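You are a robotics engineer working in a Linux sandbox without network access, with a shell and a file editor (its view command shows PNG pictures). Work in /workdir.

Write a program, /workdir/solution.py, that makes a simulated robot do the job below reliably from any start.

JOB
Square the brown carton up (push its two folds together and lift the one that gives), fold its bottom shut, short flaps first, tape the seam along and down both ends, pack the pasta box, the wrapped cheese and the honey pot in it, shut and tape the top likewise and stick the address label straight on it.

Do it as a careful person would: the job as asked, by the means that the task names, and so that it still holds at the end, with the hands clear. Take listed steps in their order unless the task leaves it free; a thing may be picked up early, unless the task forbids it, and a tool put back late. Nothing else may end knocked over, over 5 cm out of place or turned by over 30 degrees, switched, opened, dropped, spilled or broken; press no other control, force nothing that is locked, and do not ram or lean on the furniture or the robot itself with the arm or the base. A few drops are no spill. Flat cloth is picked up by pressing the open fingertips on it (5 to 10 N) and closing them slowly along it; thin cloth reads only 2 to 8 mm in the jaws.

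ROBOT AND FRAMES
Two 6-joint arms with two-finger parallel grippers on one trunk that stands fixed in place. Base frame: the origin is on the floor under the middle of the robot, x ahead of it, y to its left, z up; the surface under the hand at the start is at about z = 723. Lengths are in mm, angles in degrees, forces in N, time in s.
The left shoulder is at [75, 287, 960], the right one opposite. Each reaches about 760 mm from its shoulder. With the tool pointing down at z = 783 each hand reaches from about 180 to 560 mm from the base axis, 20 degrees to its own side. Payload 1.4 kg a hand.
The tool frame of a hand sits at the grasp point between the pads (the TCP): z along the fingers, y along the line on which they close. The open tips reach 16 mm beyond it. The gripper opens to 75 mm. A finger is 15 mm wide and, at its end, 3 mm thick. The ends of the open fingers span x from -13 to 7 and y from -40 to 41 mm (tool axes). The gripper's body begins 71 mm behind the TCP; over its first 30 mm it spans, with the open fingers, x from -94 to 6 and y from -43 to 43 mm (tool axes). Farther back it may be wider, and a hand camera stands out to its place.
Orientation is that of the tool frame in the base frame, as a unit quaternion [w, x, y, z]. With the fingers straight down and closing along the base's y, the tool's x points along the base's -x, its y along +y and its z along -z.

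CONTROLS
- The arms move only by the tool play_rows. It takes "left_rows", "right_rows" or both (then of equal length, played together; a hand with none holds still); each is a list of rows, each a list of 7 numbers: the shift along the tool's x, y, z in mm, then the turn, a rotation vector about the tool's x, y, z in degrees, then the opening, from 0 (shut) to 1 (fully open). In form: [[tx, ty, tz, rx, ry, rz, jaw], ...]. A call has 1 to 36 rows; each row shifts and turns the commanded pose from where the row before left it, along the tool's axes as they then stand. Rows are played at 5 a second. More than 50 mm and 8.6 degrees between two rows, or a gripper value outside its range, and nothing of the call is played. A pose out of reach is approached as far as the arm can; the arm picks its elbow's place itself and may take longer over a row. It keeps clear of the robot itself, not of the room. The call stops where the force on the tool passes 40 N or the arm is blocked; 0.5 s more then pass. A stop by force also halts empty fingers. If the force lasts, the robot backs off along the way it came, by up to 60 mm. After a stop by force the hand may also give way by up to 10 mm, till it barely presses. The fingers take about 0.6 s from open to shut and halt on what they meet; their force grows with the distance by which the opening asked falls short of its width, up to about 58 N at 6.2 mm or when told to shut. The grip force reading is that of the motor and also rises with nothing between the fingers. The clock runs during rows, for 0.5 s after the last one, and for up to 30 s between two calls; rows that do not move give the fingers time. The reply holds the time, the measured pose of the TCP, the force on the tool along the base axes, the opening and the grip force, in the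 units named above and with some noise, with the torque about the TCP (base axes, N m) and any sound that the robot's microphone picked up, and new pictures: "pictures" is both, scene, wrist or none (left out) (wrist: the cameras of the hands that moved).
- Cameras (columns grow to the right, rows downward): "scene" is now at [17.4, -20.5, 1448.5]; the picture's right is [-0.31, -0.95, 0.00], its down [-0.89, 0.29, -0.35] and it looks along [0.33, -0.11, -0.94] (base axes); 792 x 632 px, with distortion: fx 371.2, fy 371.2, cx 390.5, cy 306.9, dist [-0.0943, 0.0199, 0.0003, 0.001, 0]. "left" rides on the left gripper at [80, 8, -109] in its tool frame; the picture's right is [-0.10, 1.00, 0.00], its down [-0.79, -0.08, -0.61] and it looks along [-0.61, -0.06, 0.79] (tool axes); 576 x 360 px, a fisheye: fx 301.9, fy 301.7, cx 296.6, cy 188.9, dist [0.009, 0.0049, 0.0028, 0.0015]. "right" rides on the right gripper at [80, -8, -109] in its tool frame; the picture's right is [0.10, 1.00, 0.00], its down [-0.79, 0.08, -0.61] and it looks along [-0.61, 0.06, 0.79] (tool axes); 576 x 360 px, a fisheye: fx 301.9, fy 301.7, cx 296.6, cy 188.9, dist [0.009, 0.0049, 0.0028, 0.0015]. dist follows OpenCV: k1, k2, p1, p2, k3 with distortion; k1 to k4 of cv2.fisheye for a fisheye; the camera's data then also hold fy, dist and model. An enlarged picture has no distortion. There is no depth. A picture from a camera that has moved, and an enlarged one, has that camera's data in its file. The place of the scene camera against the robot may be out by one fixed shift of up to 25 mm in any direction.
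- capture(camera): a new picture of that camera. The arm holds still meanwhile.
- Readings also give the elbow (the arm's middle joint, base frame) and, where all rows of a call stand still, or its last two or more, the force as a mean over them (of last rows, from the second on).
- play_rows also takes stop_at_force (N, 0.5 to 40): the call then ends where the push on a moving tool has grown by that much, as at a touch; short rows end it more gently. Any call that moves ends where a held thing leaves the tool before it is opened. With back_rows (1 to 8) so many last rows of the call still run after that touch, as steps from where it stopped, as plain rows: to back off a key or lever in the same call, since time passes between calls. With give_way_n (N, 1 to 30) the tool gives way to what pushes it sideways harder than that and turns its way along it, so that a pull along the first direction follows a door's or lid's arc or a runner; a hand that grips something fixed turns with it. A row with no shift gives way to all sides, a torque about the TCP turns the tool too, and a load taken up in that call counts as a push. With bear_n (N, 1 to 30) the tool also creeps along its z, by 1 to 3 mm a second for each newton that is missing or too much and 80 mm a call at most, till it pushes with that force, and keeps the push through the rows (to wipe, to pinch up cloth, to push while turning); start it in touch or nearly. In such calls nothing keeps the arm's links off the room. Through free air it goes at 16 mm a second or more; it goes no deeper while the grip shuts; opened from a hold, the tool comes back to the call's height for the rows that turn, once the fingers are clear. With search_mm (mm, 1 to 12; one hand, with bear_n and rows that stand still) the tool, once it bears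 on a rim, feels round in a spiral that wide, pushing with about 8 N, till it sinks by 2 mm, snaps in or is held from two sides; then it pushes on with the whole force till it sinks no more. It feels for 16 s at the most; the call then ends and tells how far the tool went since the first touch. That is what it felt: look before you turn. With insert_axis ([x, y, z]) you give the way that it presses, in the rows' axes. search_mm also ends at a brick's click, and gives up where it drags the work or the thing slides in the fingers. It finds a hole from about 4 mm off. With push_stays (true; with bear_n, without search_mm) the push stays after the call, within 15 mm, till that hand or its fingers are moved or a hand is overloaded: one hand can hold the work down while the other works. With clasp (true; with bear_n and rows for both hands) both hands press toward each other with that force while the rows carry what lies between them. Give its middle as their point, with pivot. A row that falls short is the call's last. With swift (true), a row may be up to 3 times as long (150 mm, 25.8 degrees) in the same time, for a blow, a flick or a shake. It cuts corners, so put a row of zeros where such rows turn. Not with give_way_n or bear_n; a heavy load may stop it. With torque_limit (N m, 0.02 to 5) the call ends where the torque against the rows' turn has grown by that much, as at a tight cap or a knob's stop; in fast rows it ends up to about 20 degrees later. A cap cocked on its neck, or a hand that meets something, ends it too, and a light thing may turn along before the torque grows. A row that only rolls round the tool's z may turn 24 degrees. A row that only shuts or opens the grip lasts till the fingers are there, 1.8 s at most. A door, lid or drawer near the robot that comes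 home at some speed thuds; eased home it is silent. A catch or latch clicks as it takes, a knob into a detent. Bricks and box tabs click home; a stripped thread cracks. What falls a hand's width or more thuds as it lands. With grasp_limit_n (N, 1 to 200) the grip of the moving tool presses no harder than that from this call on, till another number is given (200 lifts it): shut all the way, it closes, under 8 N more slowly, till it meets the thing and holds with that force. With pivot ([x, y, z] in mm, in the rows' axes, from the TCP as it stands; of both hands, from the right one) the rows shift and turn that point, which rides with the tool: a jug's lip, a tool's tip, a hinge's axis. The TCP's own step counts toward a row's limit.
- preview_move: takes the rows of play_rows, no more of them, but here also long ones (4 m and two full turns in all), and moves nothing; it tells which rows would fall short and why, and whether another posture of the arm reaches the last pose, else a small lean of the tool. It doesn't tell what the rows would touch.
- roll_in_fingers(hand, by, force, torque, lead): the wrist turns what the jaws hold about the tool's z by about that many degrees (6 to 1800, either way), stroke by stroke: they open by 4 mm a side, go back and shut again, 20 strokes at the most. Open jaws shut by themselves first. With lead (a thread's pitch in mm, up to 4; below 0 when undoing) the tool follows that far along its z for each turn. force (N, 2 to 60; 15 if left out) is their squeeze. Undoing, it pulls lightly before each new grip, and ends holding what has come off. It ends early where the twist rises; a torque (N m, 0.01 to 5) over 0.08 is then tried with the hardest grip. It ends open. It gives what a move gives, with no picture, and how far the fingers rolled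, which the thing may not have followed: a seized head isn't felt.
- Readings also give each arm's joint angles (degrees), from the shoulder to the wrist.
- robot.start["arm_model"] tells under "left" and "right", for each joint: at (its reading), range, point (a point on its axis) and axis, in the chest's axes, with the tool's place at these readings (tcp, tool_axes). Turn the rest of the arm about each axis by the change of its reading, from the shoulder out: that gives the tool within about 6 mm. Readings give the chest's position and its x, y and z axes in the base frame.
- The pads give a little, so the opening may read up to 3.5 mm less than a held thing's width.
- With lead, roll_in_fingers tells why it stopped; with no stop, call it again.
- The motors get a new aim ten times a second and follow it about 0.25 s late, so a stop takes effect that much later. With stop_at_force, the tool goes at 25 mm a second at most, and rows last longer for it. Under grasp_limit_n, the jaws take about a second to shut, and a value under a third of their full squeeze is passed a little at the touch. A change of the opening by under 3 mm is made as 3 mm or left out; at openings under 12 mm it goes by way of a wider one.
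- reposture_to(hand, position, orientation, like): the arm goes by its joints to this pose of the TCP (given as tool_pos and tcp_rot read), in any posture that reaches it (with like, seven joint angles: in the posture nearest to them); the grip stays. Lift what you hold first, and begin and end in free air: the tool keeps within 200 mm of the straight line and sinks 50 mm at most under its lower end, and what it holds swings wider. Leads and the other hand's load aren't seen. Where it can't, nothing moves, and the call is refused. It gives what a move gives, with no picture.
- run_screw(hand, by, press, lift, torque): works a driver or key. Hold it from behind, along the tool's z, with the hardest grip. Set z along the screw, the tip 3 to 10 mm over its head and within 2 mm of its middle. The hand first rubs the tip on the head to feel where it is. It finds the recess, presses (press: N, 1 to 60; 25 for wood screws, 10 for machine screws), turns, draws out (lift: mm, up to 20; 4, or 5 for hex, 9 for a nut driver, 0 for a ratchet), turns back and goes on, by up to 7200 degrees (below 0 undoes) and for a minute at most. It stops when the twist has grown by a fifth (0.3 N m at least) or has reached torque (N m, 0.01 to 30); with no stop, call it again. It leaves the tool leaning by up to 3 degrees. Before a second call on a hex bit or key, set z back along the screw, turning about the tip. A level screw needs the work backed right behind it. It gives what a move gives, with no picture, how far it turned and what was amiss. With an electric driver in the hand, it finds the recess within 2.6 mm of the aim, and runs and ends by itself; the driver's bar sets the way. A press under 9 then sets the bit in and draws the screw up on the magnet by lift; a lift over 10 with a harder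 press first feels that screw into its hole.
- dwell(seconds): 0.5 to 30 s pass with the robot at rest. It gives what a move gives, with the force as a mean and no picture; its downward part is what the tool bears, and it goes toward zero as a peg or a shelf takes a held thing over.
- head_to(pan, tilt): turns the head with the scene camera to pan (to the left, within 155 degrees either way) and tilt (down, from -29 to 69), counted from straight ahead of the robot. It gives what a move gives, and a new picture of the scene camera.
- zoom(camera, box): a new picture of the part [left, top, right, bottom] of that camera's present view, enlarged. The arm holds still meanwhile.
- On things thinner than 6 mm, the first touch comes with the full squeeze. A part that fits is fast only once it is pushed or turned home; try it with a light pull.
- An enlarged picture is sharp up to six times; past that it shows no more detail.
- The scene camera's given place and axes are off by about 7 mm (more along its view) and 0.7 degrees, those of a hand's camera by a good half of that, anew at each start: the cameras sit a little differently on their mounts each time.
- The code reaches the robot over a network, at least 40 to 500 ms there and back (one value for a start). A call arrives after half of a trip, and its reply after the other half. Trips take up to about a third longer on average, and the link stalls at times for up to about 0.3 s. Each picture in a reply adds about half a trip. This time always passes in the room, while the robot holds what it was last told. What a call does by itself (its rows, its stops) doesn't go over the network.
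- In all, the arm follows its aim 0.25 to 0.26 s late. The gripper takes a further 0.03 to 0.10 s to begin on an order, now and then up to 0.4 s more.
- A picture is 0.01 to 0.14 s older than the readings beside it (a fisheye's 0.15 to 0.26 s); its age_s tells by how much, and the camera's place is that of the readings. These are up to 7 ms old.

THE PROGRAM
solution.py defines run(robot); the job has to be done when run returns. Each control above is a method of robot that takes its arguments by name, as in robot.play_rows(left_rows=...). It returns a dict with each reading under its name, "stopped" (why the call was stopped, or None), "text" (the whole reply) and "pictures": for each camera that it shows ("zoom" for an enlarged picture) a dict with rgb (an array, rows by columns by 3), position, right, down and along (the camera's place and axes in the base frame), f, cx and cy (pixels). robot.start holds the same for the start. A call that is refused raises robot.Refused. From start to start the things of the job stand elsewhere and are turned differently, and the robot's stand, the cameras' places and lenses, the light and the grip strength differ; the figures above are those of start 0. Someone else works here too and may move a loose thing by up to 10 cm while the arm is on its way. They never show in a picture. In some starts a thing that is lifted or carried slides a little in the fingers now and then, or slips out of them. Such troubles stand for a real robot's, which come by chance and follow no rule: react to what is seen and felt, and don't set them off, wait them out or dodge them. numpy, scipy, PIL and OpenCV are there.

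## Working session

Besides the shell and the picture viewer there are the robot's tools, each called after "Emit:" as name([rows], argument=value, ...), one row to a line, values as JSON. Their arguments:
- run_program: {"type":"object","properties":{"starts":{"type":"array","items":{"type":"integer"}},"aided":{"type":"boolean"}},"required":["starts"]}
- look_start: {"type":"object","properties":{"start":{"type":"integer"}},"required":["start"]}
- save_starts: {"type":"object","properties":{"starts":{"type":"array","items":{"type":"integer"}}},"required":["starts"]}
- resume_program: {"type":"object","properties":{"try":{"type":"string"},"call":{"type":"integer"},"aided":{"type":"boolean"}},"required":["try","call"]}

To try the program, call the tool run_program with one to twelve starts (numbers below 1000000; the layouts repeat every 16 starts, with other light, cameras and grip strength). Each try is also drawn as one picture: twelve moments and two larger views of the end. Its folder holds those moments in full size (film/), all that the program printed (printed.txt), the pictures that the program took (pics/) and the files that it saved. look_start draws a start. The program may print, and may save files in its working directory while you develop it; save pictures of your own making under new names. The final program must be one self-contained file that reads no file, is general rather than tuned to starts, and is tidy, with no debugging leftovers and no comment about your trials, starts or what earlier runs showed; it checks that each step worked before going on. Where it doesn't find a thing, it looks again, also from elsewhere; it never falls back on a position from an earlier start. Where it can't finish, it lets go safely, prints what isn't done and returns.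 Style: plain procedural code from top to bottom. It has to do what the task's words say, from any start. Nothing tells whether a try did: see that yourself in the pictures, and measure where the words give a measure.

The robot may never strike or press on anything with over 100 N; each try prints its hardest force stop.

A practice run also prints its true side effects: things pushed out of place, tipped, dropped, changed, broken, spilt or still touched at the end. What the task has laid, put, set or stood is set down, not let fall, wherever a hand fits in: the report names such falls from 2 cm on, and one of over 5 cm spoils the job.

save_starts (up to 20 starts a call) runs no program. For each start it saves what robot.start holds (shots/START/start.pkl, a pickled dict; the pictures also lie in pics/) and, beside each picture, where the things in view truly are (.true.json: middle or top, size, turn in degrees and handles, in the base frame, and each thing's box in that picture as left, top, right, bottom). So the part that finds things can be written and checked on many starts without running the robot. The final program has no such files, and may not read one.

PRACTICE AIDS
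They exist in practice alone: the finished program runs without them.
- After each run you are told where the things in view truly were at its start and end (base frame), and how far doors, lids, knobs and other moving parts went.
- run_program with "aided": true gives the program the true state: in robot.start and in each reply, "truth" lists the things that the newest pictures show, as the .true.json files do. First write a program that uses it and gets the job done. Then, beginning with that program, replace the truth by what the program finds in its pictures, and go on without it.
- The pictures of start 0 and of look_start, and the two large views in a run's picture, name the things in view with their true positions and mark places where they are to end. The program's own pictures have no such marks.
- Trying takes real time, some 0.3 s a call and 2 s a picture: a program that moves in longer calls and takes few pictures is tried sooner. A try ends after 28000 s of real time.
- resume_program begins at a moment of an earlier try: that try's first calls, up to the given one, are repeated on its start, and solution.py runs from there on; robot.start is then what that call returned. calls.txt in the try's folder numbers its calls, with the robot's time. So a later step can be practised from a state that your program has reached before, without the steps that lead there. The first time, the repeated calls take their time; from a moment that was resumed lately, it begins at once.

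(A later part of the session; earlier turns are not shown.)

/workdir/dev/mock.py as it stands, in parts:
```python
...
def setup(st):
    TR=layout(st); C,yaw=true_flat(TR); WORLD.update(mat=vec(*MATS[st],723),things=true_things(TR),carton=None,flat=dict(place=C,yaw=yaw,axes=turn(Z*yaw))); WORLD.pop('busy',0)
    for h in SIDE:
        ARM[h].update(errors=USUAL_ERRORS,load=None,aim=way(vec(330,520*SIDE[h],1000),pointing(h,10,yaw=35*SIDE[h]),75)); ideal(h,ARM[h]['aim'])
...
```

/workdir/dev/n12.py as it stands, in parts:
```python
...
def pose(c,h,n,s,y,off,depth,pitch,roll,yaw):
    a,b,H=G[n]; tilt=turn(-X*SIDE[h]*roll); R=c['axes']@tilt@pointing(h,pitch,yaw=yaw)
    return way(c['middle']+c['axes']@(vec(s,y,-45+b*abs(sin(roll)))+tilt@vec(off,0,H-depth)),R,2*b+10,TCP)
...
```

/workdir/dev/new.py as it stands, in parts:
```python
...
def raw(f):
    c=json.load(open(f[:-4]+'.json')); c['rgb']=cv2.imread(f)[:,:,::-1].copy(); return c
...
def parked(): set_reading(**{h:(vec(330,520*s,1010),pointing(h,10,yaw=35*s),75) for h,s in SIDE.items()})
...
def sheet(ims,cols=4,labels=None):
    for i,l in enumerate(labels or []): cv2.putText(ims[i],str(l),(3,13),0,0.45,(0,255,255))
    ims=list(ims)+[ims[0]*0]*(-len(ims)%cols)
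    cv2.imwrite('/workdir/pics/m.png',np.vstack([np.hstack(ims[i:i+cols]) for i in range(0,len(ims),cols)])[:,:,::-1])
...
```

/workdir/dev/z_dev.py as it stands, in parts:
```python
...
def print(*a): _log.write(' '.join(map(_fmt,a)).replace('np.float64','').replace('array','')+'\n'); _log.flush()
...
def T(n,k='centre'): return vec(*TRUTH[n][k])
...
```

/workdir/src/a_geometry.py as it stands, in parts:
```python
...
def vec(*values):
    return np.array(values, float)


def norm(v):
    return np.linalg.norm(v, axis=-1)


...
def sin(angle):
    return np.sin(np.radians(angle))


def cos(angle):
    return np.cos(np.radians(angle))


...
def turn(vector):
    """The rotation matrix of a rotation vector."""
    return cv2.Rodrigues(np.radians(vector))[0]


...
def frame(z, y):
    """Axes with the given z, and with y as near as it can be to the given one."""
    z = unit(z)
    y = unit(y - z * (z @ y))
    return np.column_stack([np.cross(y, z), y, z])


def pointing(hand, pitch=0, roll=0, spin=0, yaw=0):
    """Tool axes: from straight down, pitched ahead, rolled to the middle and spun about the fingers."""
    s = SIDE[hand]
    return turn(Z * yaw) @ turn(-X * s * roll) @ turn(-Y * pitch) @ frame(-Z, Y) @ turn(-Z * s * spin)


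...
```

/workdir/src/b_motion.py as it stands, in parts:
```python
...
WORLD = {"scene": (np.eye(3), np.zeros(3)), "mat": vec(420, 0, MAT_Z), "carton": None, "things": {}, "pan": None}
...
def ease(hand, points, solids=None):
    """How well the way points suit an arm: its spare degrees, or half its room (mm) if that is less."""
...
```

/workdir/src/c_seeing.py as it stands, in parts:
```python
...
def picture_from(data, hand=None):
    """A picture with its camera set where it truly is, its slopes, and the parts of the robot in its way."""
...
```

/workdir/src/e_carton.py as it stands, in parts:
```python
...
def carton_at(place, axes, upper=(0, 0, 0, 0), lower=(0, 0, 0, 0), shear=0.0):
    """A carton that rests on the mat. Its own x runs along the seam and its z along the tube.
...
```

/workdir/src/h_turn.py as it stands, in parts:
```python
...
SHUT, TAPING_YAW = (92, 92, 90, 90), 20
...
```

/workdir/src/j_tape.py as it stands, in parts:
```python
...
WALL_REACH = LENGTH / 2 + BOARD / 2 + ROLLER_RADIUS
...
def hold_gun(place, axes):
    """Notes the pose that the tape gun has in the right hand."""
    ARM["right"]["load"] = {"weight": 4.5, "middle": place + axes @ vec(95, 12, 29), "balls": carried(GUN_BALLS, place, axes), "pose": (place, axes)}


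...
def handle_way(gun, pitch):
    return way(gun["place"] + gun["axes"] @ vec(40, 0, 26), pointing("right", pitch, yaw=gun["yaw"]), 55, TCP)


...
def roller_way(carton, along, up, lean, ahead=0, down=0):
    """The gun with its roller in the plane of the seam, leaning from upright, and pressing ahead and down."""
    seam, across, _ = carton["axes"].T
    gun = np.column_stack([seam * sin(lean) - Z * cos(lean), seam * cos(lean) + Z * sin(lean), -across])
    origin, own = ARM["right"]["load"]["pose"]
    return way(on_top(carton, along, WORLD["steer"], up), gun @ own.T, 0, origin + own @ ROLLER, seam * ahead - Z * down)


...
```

```bash
cd /workdir && cat > dev/n14.py <<'E'
exec(open('/workdir/dev/mock.py').read())
setup(5); WORLD['steer']=0
def grip(pitch,at=40):
    axes=pointing('right',pitch); p=vec(at,0,26); hold_gun(axes.T@(-p),axes.T)
def first_lean(c):
    lo,hi=16,60
    for _ in range(5):
        l=(lo+hi)/2
        if ease('right',[roller_way(c,WALL_REACH,-15,l,-9),roller_way(c,WALL_REACH+10,15,l)])>=1: hi=l
        else: lo=l
    return hi
for lower in ((0,0,0,0),SHUT):
 for pitch in (20,30,40):
  grip(pitch); res=[]
  for yaw in range(15,41,5):
   for y in range(-60,81,20):
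      for x in range(400,521,15):
        c=carton_at(vec(x,y),turn(Z*yaw),SHUT,lower)
        last=ease('right',[roller_way(c,-WALL_REACH,-35,57,9),roller_way(c,-WALL_REACH,-45,36,10),roller_way(c,-WALL_REACH,0,55,9),roller_way(c,-110,12,52,0,7),roller_way(c,-WALL_REACH-12,0,42)])
        if last>=5: res.append((round(first_lean(c)),x,y,yaw,round(last))); break
  print('lower',lower[0],'pitch',pitch)
  for y in range(-60,81,20): print('   ',sorted(r for r in res if r[2]==y)[:3])
for st in range(16):
    setup(st); g=WORLD['things']['tape gun']; print(st,g['place'][:2].round(),round(g['yaw']),[p for p in range(15,56,5) if ease('right',[handle_way(g,p)])>=3][-1:],end='; ')
E
python3 dev/n14.py
```

```text
lower 0 pitch 20
    [(26, 415, -60, 15, 5)]
    [(31, 445, -40, 15, 6)]
    [(30, 415, -20, 20, 7), (34, 460, -20, 15, 10)]
    [(32, 430, 0, 20, 9), (32, 460, 0, 15, 5)]
    [(32, 400, 20, 25, 9), (32, 430, 20, 20, 6), (37, 475, 20, 15, 10)]
    [(32, 400, 40, 25, 7), (35, 445, 40, 20, 8), (37, 475, 40, 15, 8)]
    [(35, 415, 60, 25, 9), (37, 445, 60, 20, 7), (38, 400, 60, 30, 10)]
    [(37, 415, 80, 25, 7), (37, 445, 80, 20, 7), (38, 400, 80, 30, 13)]
lower 0 pitch 30
    [(30, 415, -60, 20, 6), (35, 475, -60, 15, 9)]
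    [(31, 430, -40, 20, 7), (35, 475, -40, 15, 6), (41, 460, -40, 25, 5)]
    [(31, 400, -20, 25, 7), (34, 445, -20, 20, 6), (38, 490, -20, 15, 10)]
    [(32, 415, 0, 25, 7), (35, 400, 0, 30, 6), (35, 475, 0, 15, 6)]
    [(35, 400, 20, 30, 9), (35, 430, 20, 25, 8), (35, 475, 20, 15, 8)]
    [(34, 460, 40, 15, 6), (35, 400, 40, 30, 9), (35, 445, 40, 20, 6)]
    [(34, 460, 60, 15, 5), (35, 445, 60, 20, 8), (37, 400, 60, 30, 8)]
    [(34, 430, 80, 20, 5), (35, 415, 80, 25, 8), (37, 400, 80, 30, 9)]
lower 0 pitch 40
    [(32, 445, -60, 20, 5), (38, 460, -60, 25, 7), (38, 505, -60, 15, 7)]
    [(31, 415, -40, 25, 8), (37, 475, -40, 20, 7), (38, 505, -40, 15, 6)]
    [(32, 400, -20, 30, 6), (37, 445, -20, 25, 9), (39, 490, -20, 20, 9)]
    [(32, 400, 0, 30, 7), (38, 460, 0, 25, 9), (39, 490, 0, 20, 9)]
    [(35, 415, 20, 30, 5), (37, 400, 20, 35, 10), (38, 490, 20, 15, 5)]
    [(37, 400, 40, 35, 13), (38, 430, 40, 30, 8), (38, 490, 40, 15, 8)]
    [(35, 460, 60, 15, 5), (38, 400, 60, 35, 9), (38, 445, 60, 25, 5)]
    [(37, 445, 80, 20, 6), (39, 400, 80, 35, 8), (39, 445, 80, 25, 8)]
lower 92 pitch 20
    [(41, 520, -60, 15, 5)]
    [(37, 505, -40, 15, 7), (44, 475, -40, 25, 5)]
    [(34, 490, -20, 15, 9), (39, 490, -20, 20, 6)]
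    [(34, 490, 0, 15, 8), (35, 475, 0, 20, 5)]
    [(32, 460, 20, 20, 8), (34, 490, 20, 15, 9), (42, 475, 20, 25, 6)]
    [(32, 430, 40, 25, 8), (32, 460, 40, 20, 8), (34, 490, 40, 15, 6)]
    [(32, 430, 60, 25, 6), (34, 460, 60, 20, 8), (38, 430, 60, 30, 5)]
    [(32, 400, 80, 30, 5), (34, 430, 80, 25, 6), (34, 460, 80, 20, 5)]
lower 92 pitch 30
    [(37, 520, -60, 15, 6), (41, 490, -60, 25, 7), (42, 520, -60, 20, 7)]
    [(34, 505, -40, 15, 9), (41, 490, -40, 25, 6), (41, 520, -40, 20, 11)]
    [(34, 505, -20, 15, 7), (38, 505, -20, 20, 8), (41, 490, -20, 25, 7)]
    [(34, 475, 0, 20, 5), (34, 505, 0, 15, 6), (41, 445, 0, 35, 6)]
    [(35, 505, 20, 15, 6), (37, 490, 20, 20, 10), (38, 475, 20, 25, 8)]
    [(35, 460, 40, 25, 10), (35, 505, 40, 15, 7), (37, 490, 40, 20, 10)]
    [(35, 430, 60, 30, 11), (37, 460, 60, 25, 9), (37, 505, 60, 15, 10)]
    [(35, 400, 80, 35, 7), (35, 490, 80, 15, 6), (37, 430, 80, 30, 8)]
lower 92 pitch 40
    [(35, 520, -60, 15, 7), (39, 505, -60, 25, 6), (41, 490, -60, 30, 8)]
    [(38, 520, -40, 20, 8), (39, 505, -40, 25, 6), (41, 475, -40, 35, 9)]
    [(37, 505, -20, 20, 10), (39, 505, -20, 25, 6), (41, 490, -20, 30, 8)]
    [(37, 490, 0, 25, 6), (37, 505, 0, 20, 7), (41, 445, 0, 40, 8)]
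    [(35, 475, 20, 25, 7), (37, 505, 20, 20, 6), (41, 445, 20, 40, 9)]
    [(35, 445, 40, 30, 8), (38, 490, 40, 25, 12), (38, 505, 40, 20, 5)]
    [(38, 460, 60, 30, 12), (38, 505, 60, 20, 6), (38, 520, 60, 15, 6)]
    [(35, 415, 80, 35, 6), (37, 505, 80, 15, 5), (39, 460, 80, 30, 10)]
0 [ 265. -437.] 0 []; 1 [ 312. -392.] 0 [55]; 2 [ 425. -309.] -1 [55]; 3 [ 430. -262.] -4 [55]; 4 [ 309. -426.] 9 [55]; 5 [ 317. -354.] -4 [55]; 6 [ 325. -342.] -1 [55]; 7 [ 315. -337.] 0 [55]; 8 [ 415. -287.] 0 [55]; 9 [ 435. -248.] 1 [55]; 10 [ 351. -354.] 4 [55]; 11 [ 308. -251.] 3 [55]; 12 [ 395. -339.] 0 [55]; 13 [ 365. -337.] 0 [55]; 14 [ 315. -337.] 0 [55]; 15 [ 335. -311.] -1 [55]; 
```

```bash
cd /workdir && ls runs/078_start12/pics | tail -22 | grep png | tr '\n' ' '; ls runs/078_start5/pics | grep right.png | tail -5| tr '\n' ' '; cat > dev/n16.py <<'E'
exec(open('/workdir/dev/new.py').read())
from scipy.optimize import minimize
parked()
MOUNT=(vec(80,-8,-109),frame(vec(-.61,.06,.79),vec(-.79,.08,-.61)))
HALF=vec(62,10.5,14.5)
def seat(picture,pose,guess,spread,draw=None):
    origin,own=pose
    eye,axes=MOUNT
    rows,cols=np.mgrid[2:int(picture['size'][1]):4,2:int(picture['size'][0]):4]
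    flat=(np.column_stack([cols.ravel(),rows.ravel()])-picture['centre'])/picture['focal']
    angle=norm(flat)[:,None]+1e-9
    rays=np.hstack([flat/angle*np.sin(angle),np.cos(angle)])@axes.T
    red=(picture['light'][rows,cols]@vec(1,-1.5,0.5)).ravel()
    def cover(v):
        gun=turn(Y*v[3])@own
        start,step=(eye-v[:3])@gun-origin@own-vec(0,0,29),rays@gun+1e-9
        a,b=(-HALF-start)/step,(HALF-start)/step
        return np.clip((np.maximum(a,b).min(1)-np.maximum(np.minimum(a,b).max(1),0))/5,0,1)
    inside=cover(guess)>0.9
    level=(np.percentile(red[inside],70)+np.percentile(red[~inside],70))/2
    red2=np.tanh(6*(red-level))
    cost=lambda u:-(cover(guess+u*spread)@red2)/100+0.1*u@u
    dice=np.random.default_rng(0)
    u=min(np.vstack([np.zeros(4),dice.normal(size=(200,4))]),key=cost)
    r=minimize(cost,u,method='Powell',options=dict(xtol=0.02,ftol=1e-4))
    v=guess+r.x*spread; c=cover(v)
    iou=(c@(red2>0))/c.sum()
    im=np.dstack([c,red2>0,0*c]).reshape(*rows.shape,3)
    return v,iou,cv2.resize((im*255).astype(np.uint8),(432,270),interpolation=0)
axes=pointing('right',40); pose=(axes.T@-vec(40,0,26),axes.T); ims=[]
for run in sys.argv[1:]:
    fs=sorted(glob.glob(f'runs/{run}/pics/*_right.png'))[-3:]; first=None
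    for f in fs:
        t=time.time(); p=picture_from(raw(f))
        v,iou,im=seat(p,pose,np.zeros(4) if first is None else first,vec(5,2,5,1.5) if first is None else vec(6,0.2,6,5))
        if first is None: first=v
        gun=turn(Y*v[3])@pose[1]; print(f[-13:],v,'%.2f'%iou,v[:3]+turn(Y*v[3])@(pose[0]+pose[1]@vec(0,0,29)),gun@vec(93.4,17.5,0),'%.1f s'%(time.time()-t)); ims.append(im)
sheet(ims,3)
E
python3 dev/n16.py 078_start12 078_start5
```

```text
206_zoom.png 210_scene.png 211_zoom.png 214_right.png 215_scene.png 220_scene.png 222_scene.png 224_scene.png 225_scene.png 226_zoom.png 227_scene.png 061_right.png 178_right.png 182_right.png 185_right.png 197_right.png 200_right.png [-4.1 -1.1  5.1  0.3] 0.94 [ 24.5  -1.1 -23. ] [-71.2  17.5  60.4] 0.5 s
203_right.png [-3.8 -1.   6.2  0.9] 0.96 [ 24.5  -1.  -22.3] [-70.6  17.5  61.2] 0.4 s
214_right.png [-6.7 -0.9  3.8  3.6] 0.93 [ 20.2  -0.9 -26. ] [-67.6  17.5  64.5] 0.4 s
182_right.png [ 5.7  2.5 -3.   0.5] 0.85 [ 34.1   2.5 -31.3] [-71.   17.5  60.6] 0.6 s
185_right.png [ 8.3  2.5 -0.9  2.6] 0.90 [ 35.7   2.5 -30.2] [-68.7  17.5  63.3] 0.5 s
197_right.png [ 7.4  2.5 -0.2  2.8] 0.89 [ 34.7   2.5 -29.6] [-68.5  17.5  63.5] 0.4 s
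```

```bash
cd /workdir && cat dev/ed.py && cat src/g_square.py | sed -n 120,186p
```

```text
def sub(p,a,b):
    p='/workdir/src/'+p if not p.startswith('/') else p; s=open(p).read(); assert s.count(a)>=1,(p,a[:60]); open(p,'w').write(s.replace(a,b))
def between(p,a,b,new):
    p='/workdir/src/'+p if not p.startswith('/') else p; s=open(p).read(); i=s.index(a); j=s.index(b,i) if b else len(s); open(p,'w').write(s[:i]+new+s[j:])
    def room(hold):
        points = carton_edges(lying_tube(hold, 140), [(side, end) for side in range(4) for end in (-1, 1)])[0]
        return gap_to_solids(np.column_stack([points, np.zeros(len(points))]), surroundings())
    return choose([hold_at(vec(x, y, MAT_Z), CARRYING["yaw"]) for y in range(0, -101, -20) for x in (465, 450)], room, 12)[0]


def carry_tube(hold):
    """Slides the carton, squeezed between the hands, to its station; gives the hold as the fingers find it there."""
    station = {**tube_station(), "up": hold["up"], "deep": hold["deep"]}
    steps = [{key: hold[key] + (station[key] - hold[key]) * t for key in hold} for t in np.linspace(0, 1, 5)]
    move({"left": [anchor_way(step, 9, up=10) for step in steps], "right": [hook_way(step, 80, 9) for step in steps]}, mm=9, deg=3, rest=0.6)
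    anchor, hook = where("left", ANCHOR), where("right", HOOK)
    yaw = heading(anchor - hook) - 90
    #D tell('carried', station['base'], off('left'), off('right'), force('right'), yaw, norm((anchor - hook)[:2]))
    return {**station, "yaw": yaw, "base": vec(*anchor[:2], MAT_Z) - turn(Z * yaw) @ Y * 124}


def lean_tube(hold, angle):
    """Leans the carton's walls past upright for a while, so that they spring back to square."""
    left = turn(Z * hold["yaw"]) @ Y

    def pressed(now):
        return {**hook_way(hold, now), "push": 12 * (left * cos(now) - Z * sin(now)) + 5 * (left * sin(now) + Z * cos(now))}

    move({"left": [anchor_way(hold, out=12, up=14)], "right": [pressed(82)]}, mm=8)
    move({"left": [aim("left", -110 * aim("left")["axes"][:, 2])]})
    WORLD["carton"] = lying_tube(hold, 85)
    park("left")
    #D tell('alone', off('right'), force('right'))
    move({"right": [pressed(now) for now in np.linspace(82, angle, 7)]}, mm=10)
    wait(14)
    #D tell('leant', angle, off('right'), force('right'))
    move({"right": [hook_way(hold, now, up=5) for now in np.linspace(angle, 85, 7)]}, mm=12)
    move({"right": [aim("right", 60 * Z)]})
    return look_at_carton(lying_tube(hold, 90), shear=8, flaps=3)


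def take_tube(tube):
    """Takes the open carton between the hands again."""
    hold, angle = hold_at(vec(*wall(tube, RIGHT)[0][:2], MAT_Z), yaw_of(tube), deep=15), 90 + tube["shear"]
    travel("left", anchor_way(hold, out=14, up=45), rest=0)
    travel("right", hook_way(hold, angle, out=14, up=50))
    move({"left": [anchor_way(hold, out=14, up=10), anchor_way(hold, 9, up=10)],
          "right": [hook_way(hold, angle, out=14, up=3), hook_way(hold, min(angle, 80), 9)]}, mm=9)
    return hold


def square_up():
    for highest in (0, -0.8, 3):
        hold = reach_folds()
        if crack_open(hold, highest - 1.5 * np.arange(6)):
            break
    else:
        raise Trouble("the carton does not open")
    steps = [(angle, np.interp(angle, (27, 80), (12, 9))) for angle in range(32, 81, 8)]
    move({"left": [anchor_way(hold, newtons) for _, newtons in steps],
          "right": [hook_way(raised(hold, angle), angle, newtons) for angle, newtons in steps]}, mm=10, rest=0.4)
    #D tell('open', off('left'), off('right'), force('right'))
    angle = 132
    tube = lean_tube(carry_tube(raised(hold, 80)), angle)
    for _ in range(3):
        if tube["shear"] > -4:
            return
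        angle = min(angle - 1.2 * tube["shear"], 152)
        tube = lean_tube(carry_tube(take_tube(tube)), angle)
    if tube["shear"] < -8:
        raise Trouble("the carton does not stay square")
```

```bash
cd /workdir && cat src/l_pack.py src/m_top.py
```

```text
# ---------------------------------------------------------------- packing

FLOOR = 10 - HEIGHT / 2 - BOARD / 2
# For each of the goods: its hand, its size, its weight, how hard and how far below its top it is gripped,
# the hand's pitches, its place in the carton (along and across), and the roll that keeps the hand off the wall there.
GOODS = {"pasta box": {"hand": "left", "size": vec(110, 52, 60), "weight": 2.0, "grip": 14, "depth": 8, "pitches": (12, 18, 6, 0), "slot": (24, -34), "roll": 12},
         "wrapped cheese": {"hand": "left", "size": vec(100, 50, 40), "weight": 1.5, "grip": 6, "depth": 7, "pitches": (10, 5, 0, -5), "slot": (3, 20), "roll": 0},
         "honey pot": {"hand": "right", "size": vec(52, 52, 63), "weight": 1.5, "grip": 15, "depth": 16, "pitches": (46, 40), "slot": (86, 22), "roll": 0}}


def spread_flaps():
    """Bends the long flaps outward, out of the hands' way."""
    def finger(hand, side, angle):
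        axes = pointing(hand, 15, np.interp(angle, (-60, 0), (14, 8)), 0, yaw_of(carton))
        return flap_way(carton, side, angle, 62, axes, np.interp(angle, (-30, 0), (4, 0)), sense=-1)

    sides = {"left": LEFT, "right": RIGHT}
    for _ in range(3):
        carton = WORLD["carton"]
        for hand, side in sides.items():
            travel(hand, shifted(finger(hand, side, 17), 50 * Z), rest=0)
        if not has_moved(carton):
            settle(*SIDE, within=3)
            move({hand: [finger(hand, side, angle) for angle in (17, 0, -15, -30, -45, -58)] for hand, side in sides.items()}, mm=12)
            #D tell('spread', off('left'), off('right'))
            wait(10)
            move({hand: [shifted(finger(hand, side, angle), up * Z, push=0 * Z) for angle, up in ((-40, 0), (-10, 5), (-10, 60))] for hand, side in sides.items()}, mm=15)
        if look_at_carton({**carton, "upper": vec(0, 0, -30, -30)}, flaps=(4, 4, 15, 15))["upper"][2:].max() < -20:
            return
    raise Trouble("the long flaps do not stay apart")


def grasp_way(name, thing, yaw, pitch, roll):
    goods = GOODS[name]
    return way(thing["place"] + Z * (goods["size"][2] - goods["depth"]), pointing(goods["hand"], pitch, roll, 0, yaw), JAW_SPAN, TCP)


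def best_grasp(name, thing):
    """The heading, pitch and roll that give the hand most room at a thing."""
    hand, (length, width, _) = GOODS[name]["hand"], GOODS[name]["size"]
    yaws = thing["yaw"] + vec(-180, 0, 180) if length > width else np.arange(-105, 46, 15)
    solids = surroundings(but=name) + list(boards(WORLD["carton"]).values())
    choices = [(yaw, pitch, roll) for roll in (0, 8, -8, 16, -16, 24, -24) for pitch in GOODS[name]["pitches"] for yaw in sorted(yaws, key=abs)]
    return choose(choices, lambda c: ease(hand, [shifted(grasp_way(name, thing, *c), up * Z) for up in (0, 70)], solids) - abs(c[2]) / 8, 5)


def pick_up(name):
    """Takes one of the goods from the table; tells whether it is in the hand."""
    goods, thing = GOODS[name], find_thing(name)
    hand, (length, width, height) = goods["hand"], goods["size"]
    (yaw, pitch, roll), worth = best_grasp(name, thing)
    #D print('  grasp', name, yaw, pitch, roll, worth)
    travel(hand, shifted(grasp_way(name, thing, yaw, pitch, roll), 70 * Z), rest=1.2)
    thing = confirmed(hand, name)
    if not thing:
        return False
    grasp = grasp_way(name, thing, yaw, pitch, roll)
    move({hand: [shifted(grasp, 32 * Z)]}, mm=12, rest=0.4)
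    settle(hand, within=1.5)
    move({hand: [grasp]}, mm=8, rest=0.4)
    settle(hand, within=2)
    move({hand: [aim(hand, jaw=0)]}, grasp_limit_n=goods["grip"], rest=1.2)
    #D tell('grip', read_gap(hand), off(hand), LINK['reading'][hand + '_finger_force'])
    if abs(read_gap(hand) - width + 1) > 5:
        move({hand: [aim(hand, jaw=JAW_SPAN)]}, rest=0.8)
        move({hand: [aim(hand, 80 * Z)]}, mm=12)
        return False
    own = pointing(hand, pitch).T
    foot = own @ (turn(-Z * yaw) @ (thing["place"] - where(hand, TCP)) * (1, 0, 1))
    balls = np.array([(x, 0, z, 27) for x in np.linspace(-1, 1, 4) * (length / 2 - 22) for z in (22, height - 22)])
    ARM[hand]["load"] = {"weight": goods["weight"], "middle": foot + own @ Z * height / 2, "balls": carried(balls, foot, own),
                         "pose": (foot, own), "up": Z @ own.T}
    del WORLD["things"][name]
    lifts = [[aim(hand, aside + up * Z) for up in (8, 45, 80)] for aside in (0 * X, -15 * X, 15 * X, -15 * Y, 15 * Y)]
    move({hand: [aim(hand, 8 * Z)] + choose(lifts, lambda lift: ease(hand, lift, surroundings()), 3)[0]}, mm=10, rest=0.4)
    return True


def slot_way(name, up=0, back=0):
    """The hand with one of the goods over its place on the carton's floor. The thing may tilt a little for the hand's sake."""
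    goods, carton = GOODS[name], WORLD["carton"]
    foot, own = ARM[goods["hand"]]["load"]["pose"]
    pitch, aloft = np.clip(goods["pitches"][0] - np.degrees(np.arcsin(own[2, 0])), -8, 8), np.interp(up, (70, 185), (0, 14))
    tilt = turn(-X * SIDE[goods["hand"]] * (goods["roll"] + aloft)) @ turn(-Y * (pitch + aloft / 2))
    place = vec(*goods["slot"], FLOOR) + vec(-back, 0, up + np.abs(tilt[2, :2]) @ goods["size"][:2] / 2)
    return way(carton["middle"] + carton["axes"] @ place, carton["axes"] @ tilt @ own.T, 0, foot)


def put_in(name):
    hand, back = GOODS[name]["hand"], max(GOODS[name]["slot"][0] - 60, 0)
    travel(hand, slot_way(name, 185, back))
    track_carton(WORLD["carton"])
    path = [slot_way(name, 185, back), slot_way(name, 100, back), slot_way(name, 70)]
    move({hand: path[1:]}, mm=14, rest=0.4)
    settle(hand, within=1.5)
    move({hand: [slot_way(name, 12)]}, mm=9, rest=0.4)
    settle(hand, within=2.5)
    move({hand: [slot_way(name, -1)]}, mm=4, rest=0.4)
    ARM[hand]["load"], jaw = None, GOODS[name]["size"][1] + 9
    move({hand: [aim(hand)]}, rest=0.2)
    #D tell('low', off(hand), force(hand), read_gap(hand), in_carton(name))
    move({hand: [aim(hand, jaw=jaw)]}, rest=0.8)
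    move({hand: [{**point, "jaw": jaw} for point in path[::-1]]}, mm=14)


def seen_inside(name):
    """One of the goods as it lies in the carton, or nothing if it isn't seen near its place there."""
    carton = look_at_carton(flaps=(4, 4, 6, 6))
    slot = carton["middle"] + carton["axes"] @ vec(*GOODS[name]["slot"], FLOOR)
    yaws = yaw_of(carton) + np.arange(-18, 19, 6) if len(ZONES[name][2]) > 1 else [0]
    thing = locate(scene_picture(slot + 50 * Z, 140), name, slot, 36, yaws, 4, slot[2], boards(carton).values())
    #D print('  inside', name, (thing['place'] - carton['middle']) @ carton['axes'], thing['yaw'] - yaw_of(carton), '%.2f %.2f' % (thing['share'], thing['colour']), thing['count'], in_carton(name)); shot('in', slot, 170)
    return thing if likeness(thing) > 0.5 else None


def push_to_wall(pasta):
    """Slides the pasta box against the right wall, which leaves room for the fingers beside it."""
    carton = WORLD["carton"]
    along, across, _ = (pasta["place"] - carton["middle"]) @ carton["axes"]

    def finger(across, up, newtons=0):
        place = carton["middle"] + carton["axes"] @ vec(np.clip(along, 12, 32), across, FLOOR + up)
        return way(place, pointing("left", 12, 14, 0, yaw_of(carton)), 0, vec(-1, -3, 16), -newtons * carton["axes"][:, 1])

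    travel("left", finger(across + 44, 190))
    move({"left": [finger(across + 44, 18)]}, mm=16, rest=0.4)
    move({"left": [finger(-27, 18, 2)]}, mm=6, rest=0.4)
    #D tell('pushed', off('left'), in_carton('pasta box'))
    move({"left": [finger(-8, 25), finger(0, 190)]}, mm=16)


def pack_one(name):
    for _ in range(4):
        if pick_up(name):
            put_in(name)
            thing = seen_inside(name)
            if thing:
                return thing
    raise Trouble(f"the {name} does not get into the carton")


def pack():
    spread_flaps()
    push_to_wall(pack_one("pasta box"))
    pack_one("wrapped cheese")
    pack_one("honey pot")
# ---------------------------------------------------------------- shutting the top

def fold_near_flap():
    """The near flap has room in front of the goods to be folded far in, so that it stays down."""
    def finger(hand, side, angle):
        radius = np.interp(angle, (-20, 25, 60, 120, 150), (64, 58, 60, 58, 54))
        axes = pointing(hand, np.interp(angle, (110, 155), (14, 8)), 8, 0, yaw_of(WORLD["carton"]))
        return flap_way(WORLD["carton"], side, angle, radius, axes, np.interp(angle, (-10, 40), (0, 4)))

    for _ in range(3):
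        before = WORLD["carton"]["upper"]
        crease({"right": NEAR}, finger, 158, 22)
        if look_at_carton({**WORLD["carton"], "upper": vec(before[FAR], 90, *before[2:])}, flaps=(5, 35, 6, 6))["upper"][NEAR] > 82:
            return
    raise Trouble("the near flap does not stay down")


def top_finger(hand, side, angle):
    if side != FAR:
        return long_finger(hand, side, angle)
    axes = pointing(hand, np.interp(angle, (-10, 90), (42, 18)), np.interp(angle, (20, 80), (22, 10)), 0, yaw_of(WORLD["carton"]))
    return flap_way(WORLD["carton"], side, angle, np.interp(angle, (-20, 40), (70, 58)), axes, np.interp(angle, (-10, 40), (0, 4)), -33)


def fold_top():
    """The goods keep the far flap from being folded far in, so one hand holds it down till a long flap lies on it."""
    fold_near_flap()
    for _ in range(3):
        if reach_flaps({"right": FAR, "left": LEFT}, top_finger):
            fold_flaps({"right": FAR}, top_finger, 96)
            wait(8)
            fold_flaps({"left": LEFT}, top_finger, 90)
            move({"right": [aim("right", 25 * Z, push=0 * Z), shifted(top_finger("right", FAR, 30), 60 * Z - 50 * X, push=0 * Z)]}, mm=15)
            if reach_flaps({"right": RIGHT}, top_finger):
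                fold_flaps({"right": RIGHT}, top_finger, 90)
                wait(18)
                leave_flaps({"right": RIGHT}, top_finger, 90)
            leave_flaps({"left": LEFT}, top_finger, 90)
        if look_at_carton({**WORLD["carton"], "upper": vec(88, 92, 52, 52)}, flaps=(8, 3, 22, 22))["upper"][2:].min() > 42:
            return
    raise Trouble("the top flaps do not fold")
```

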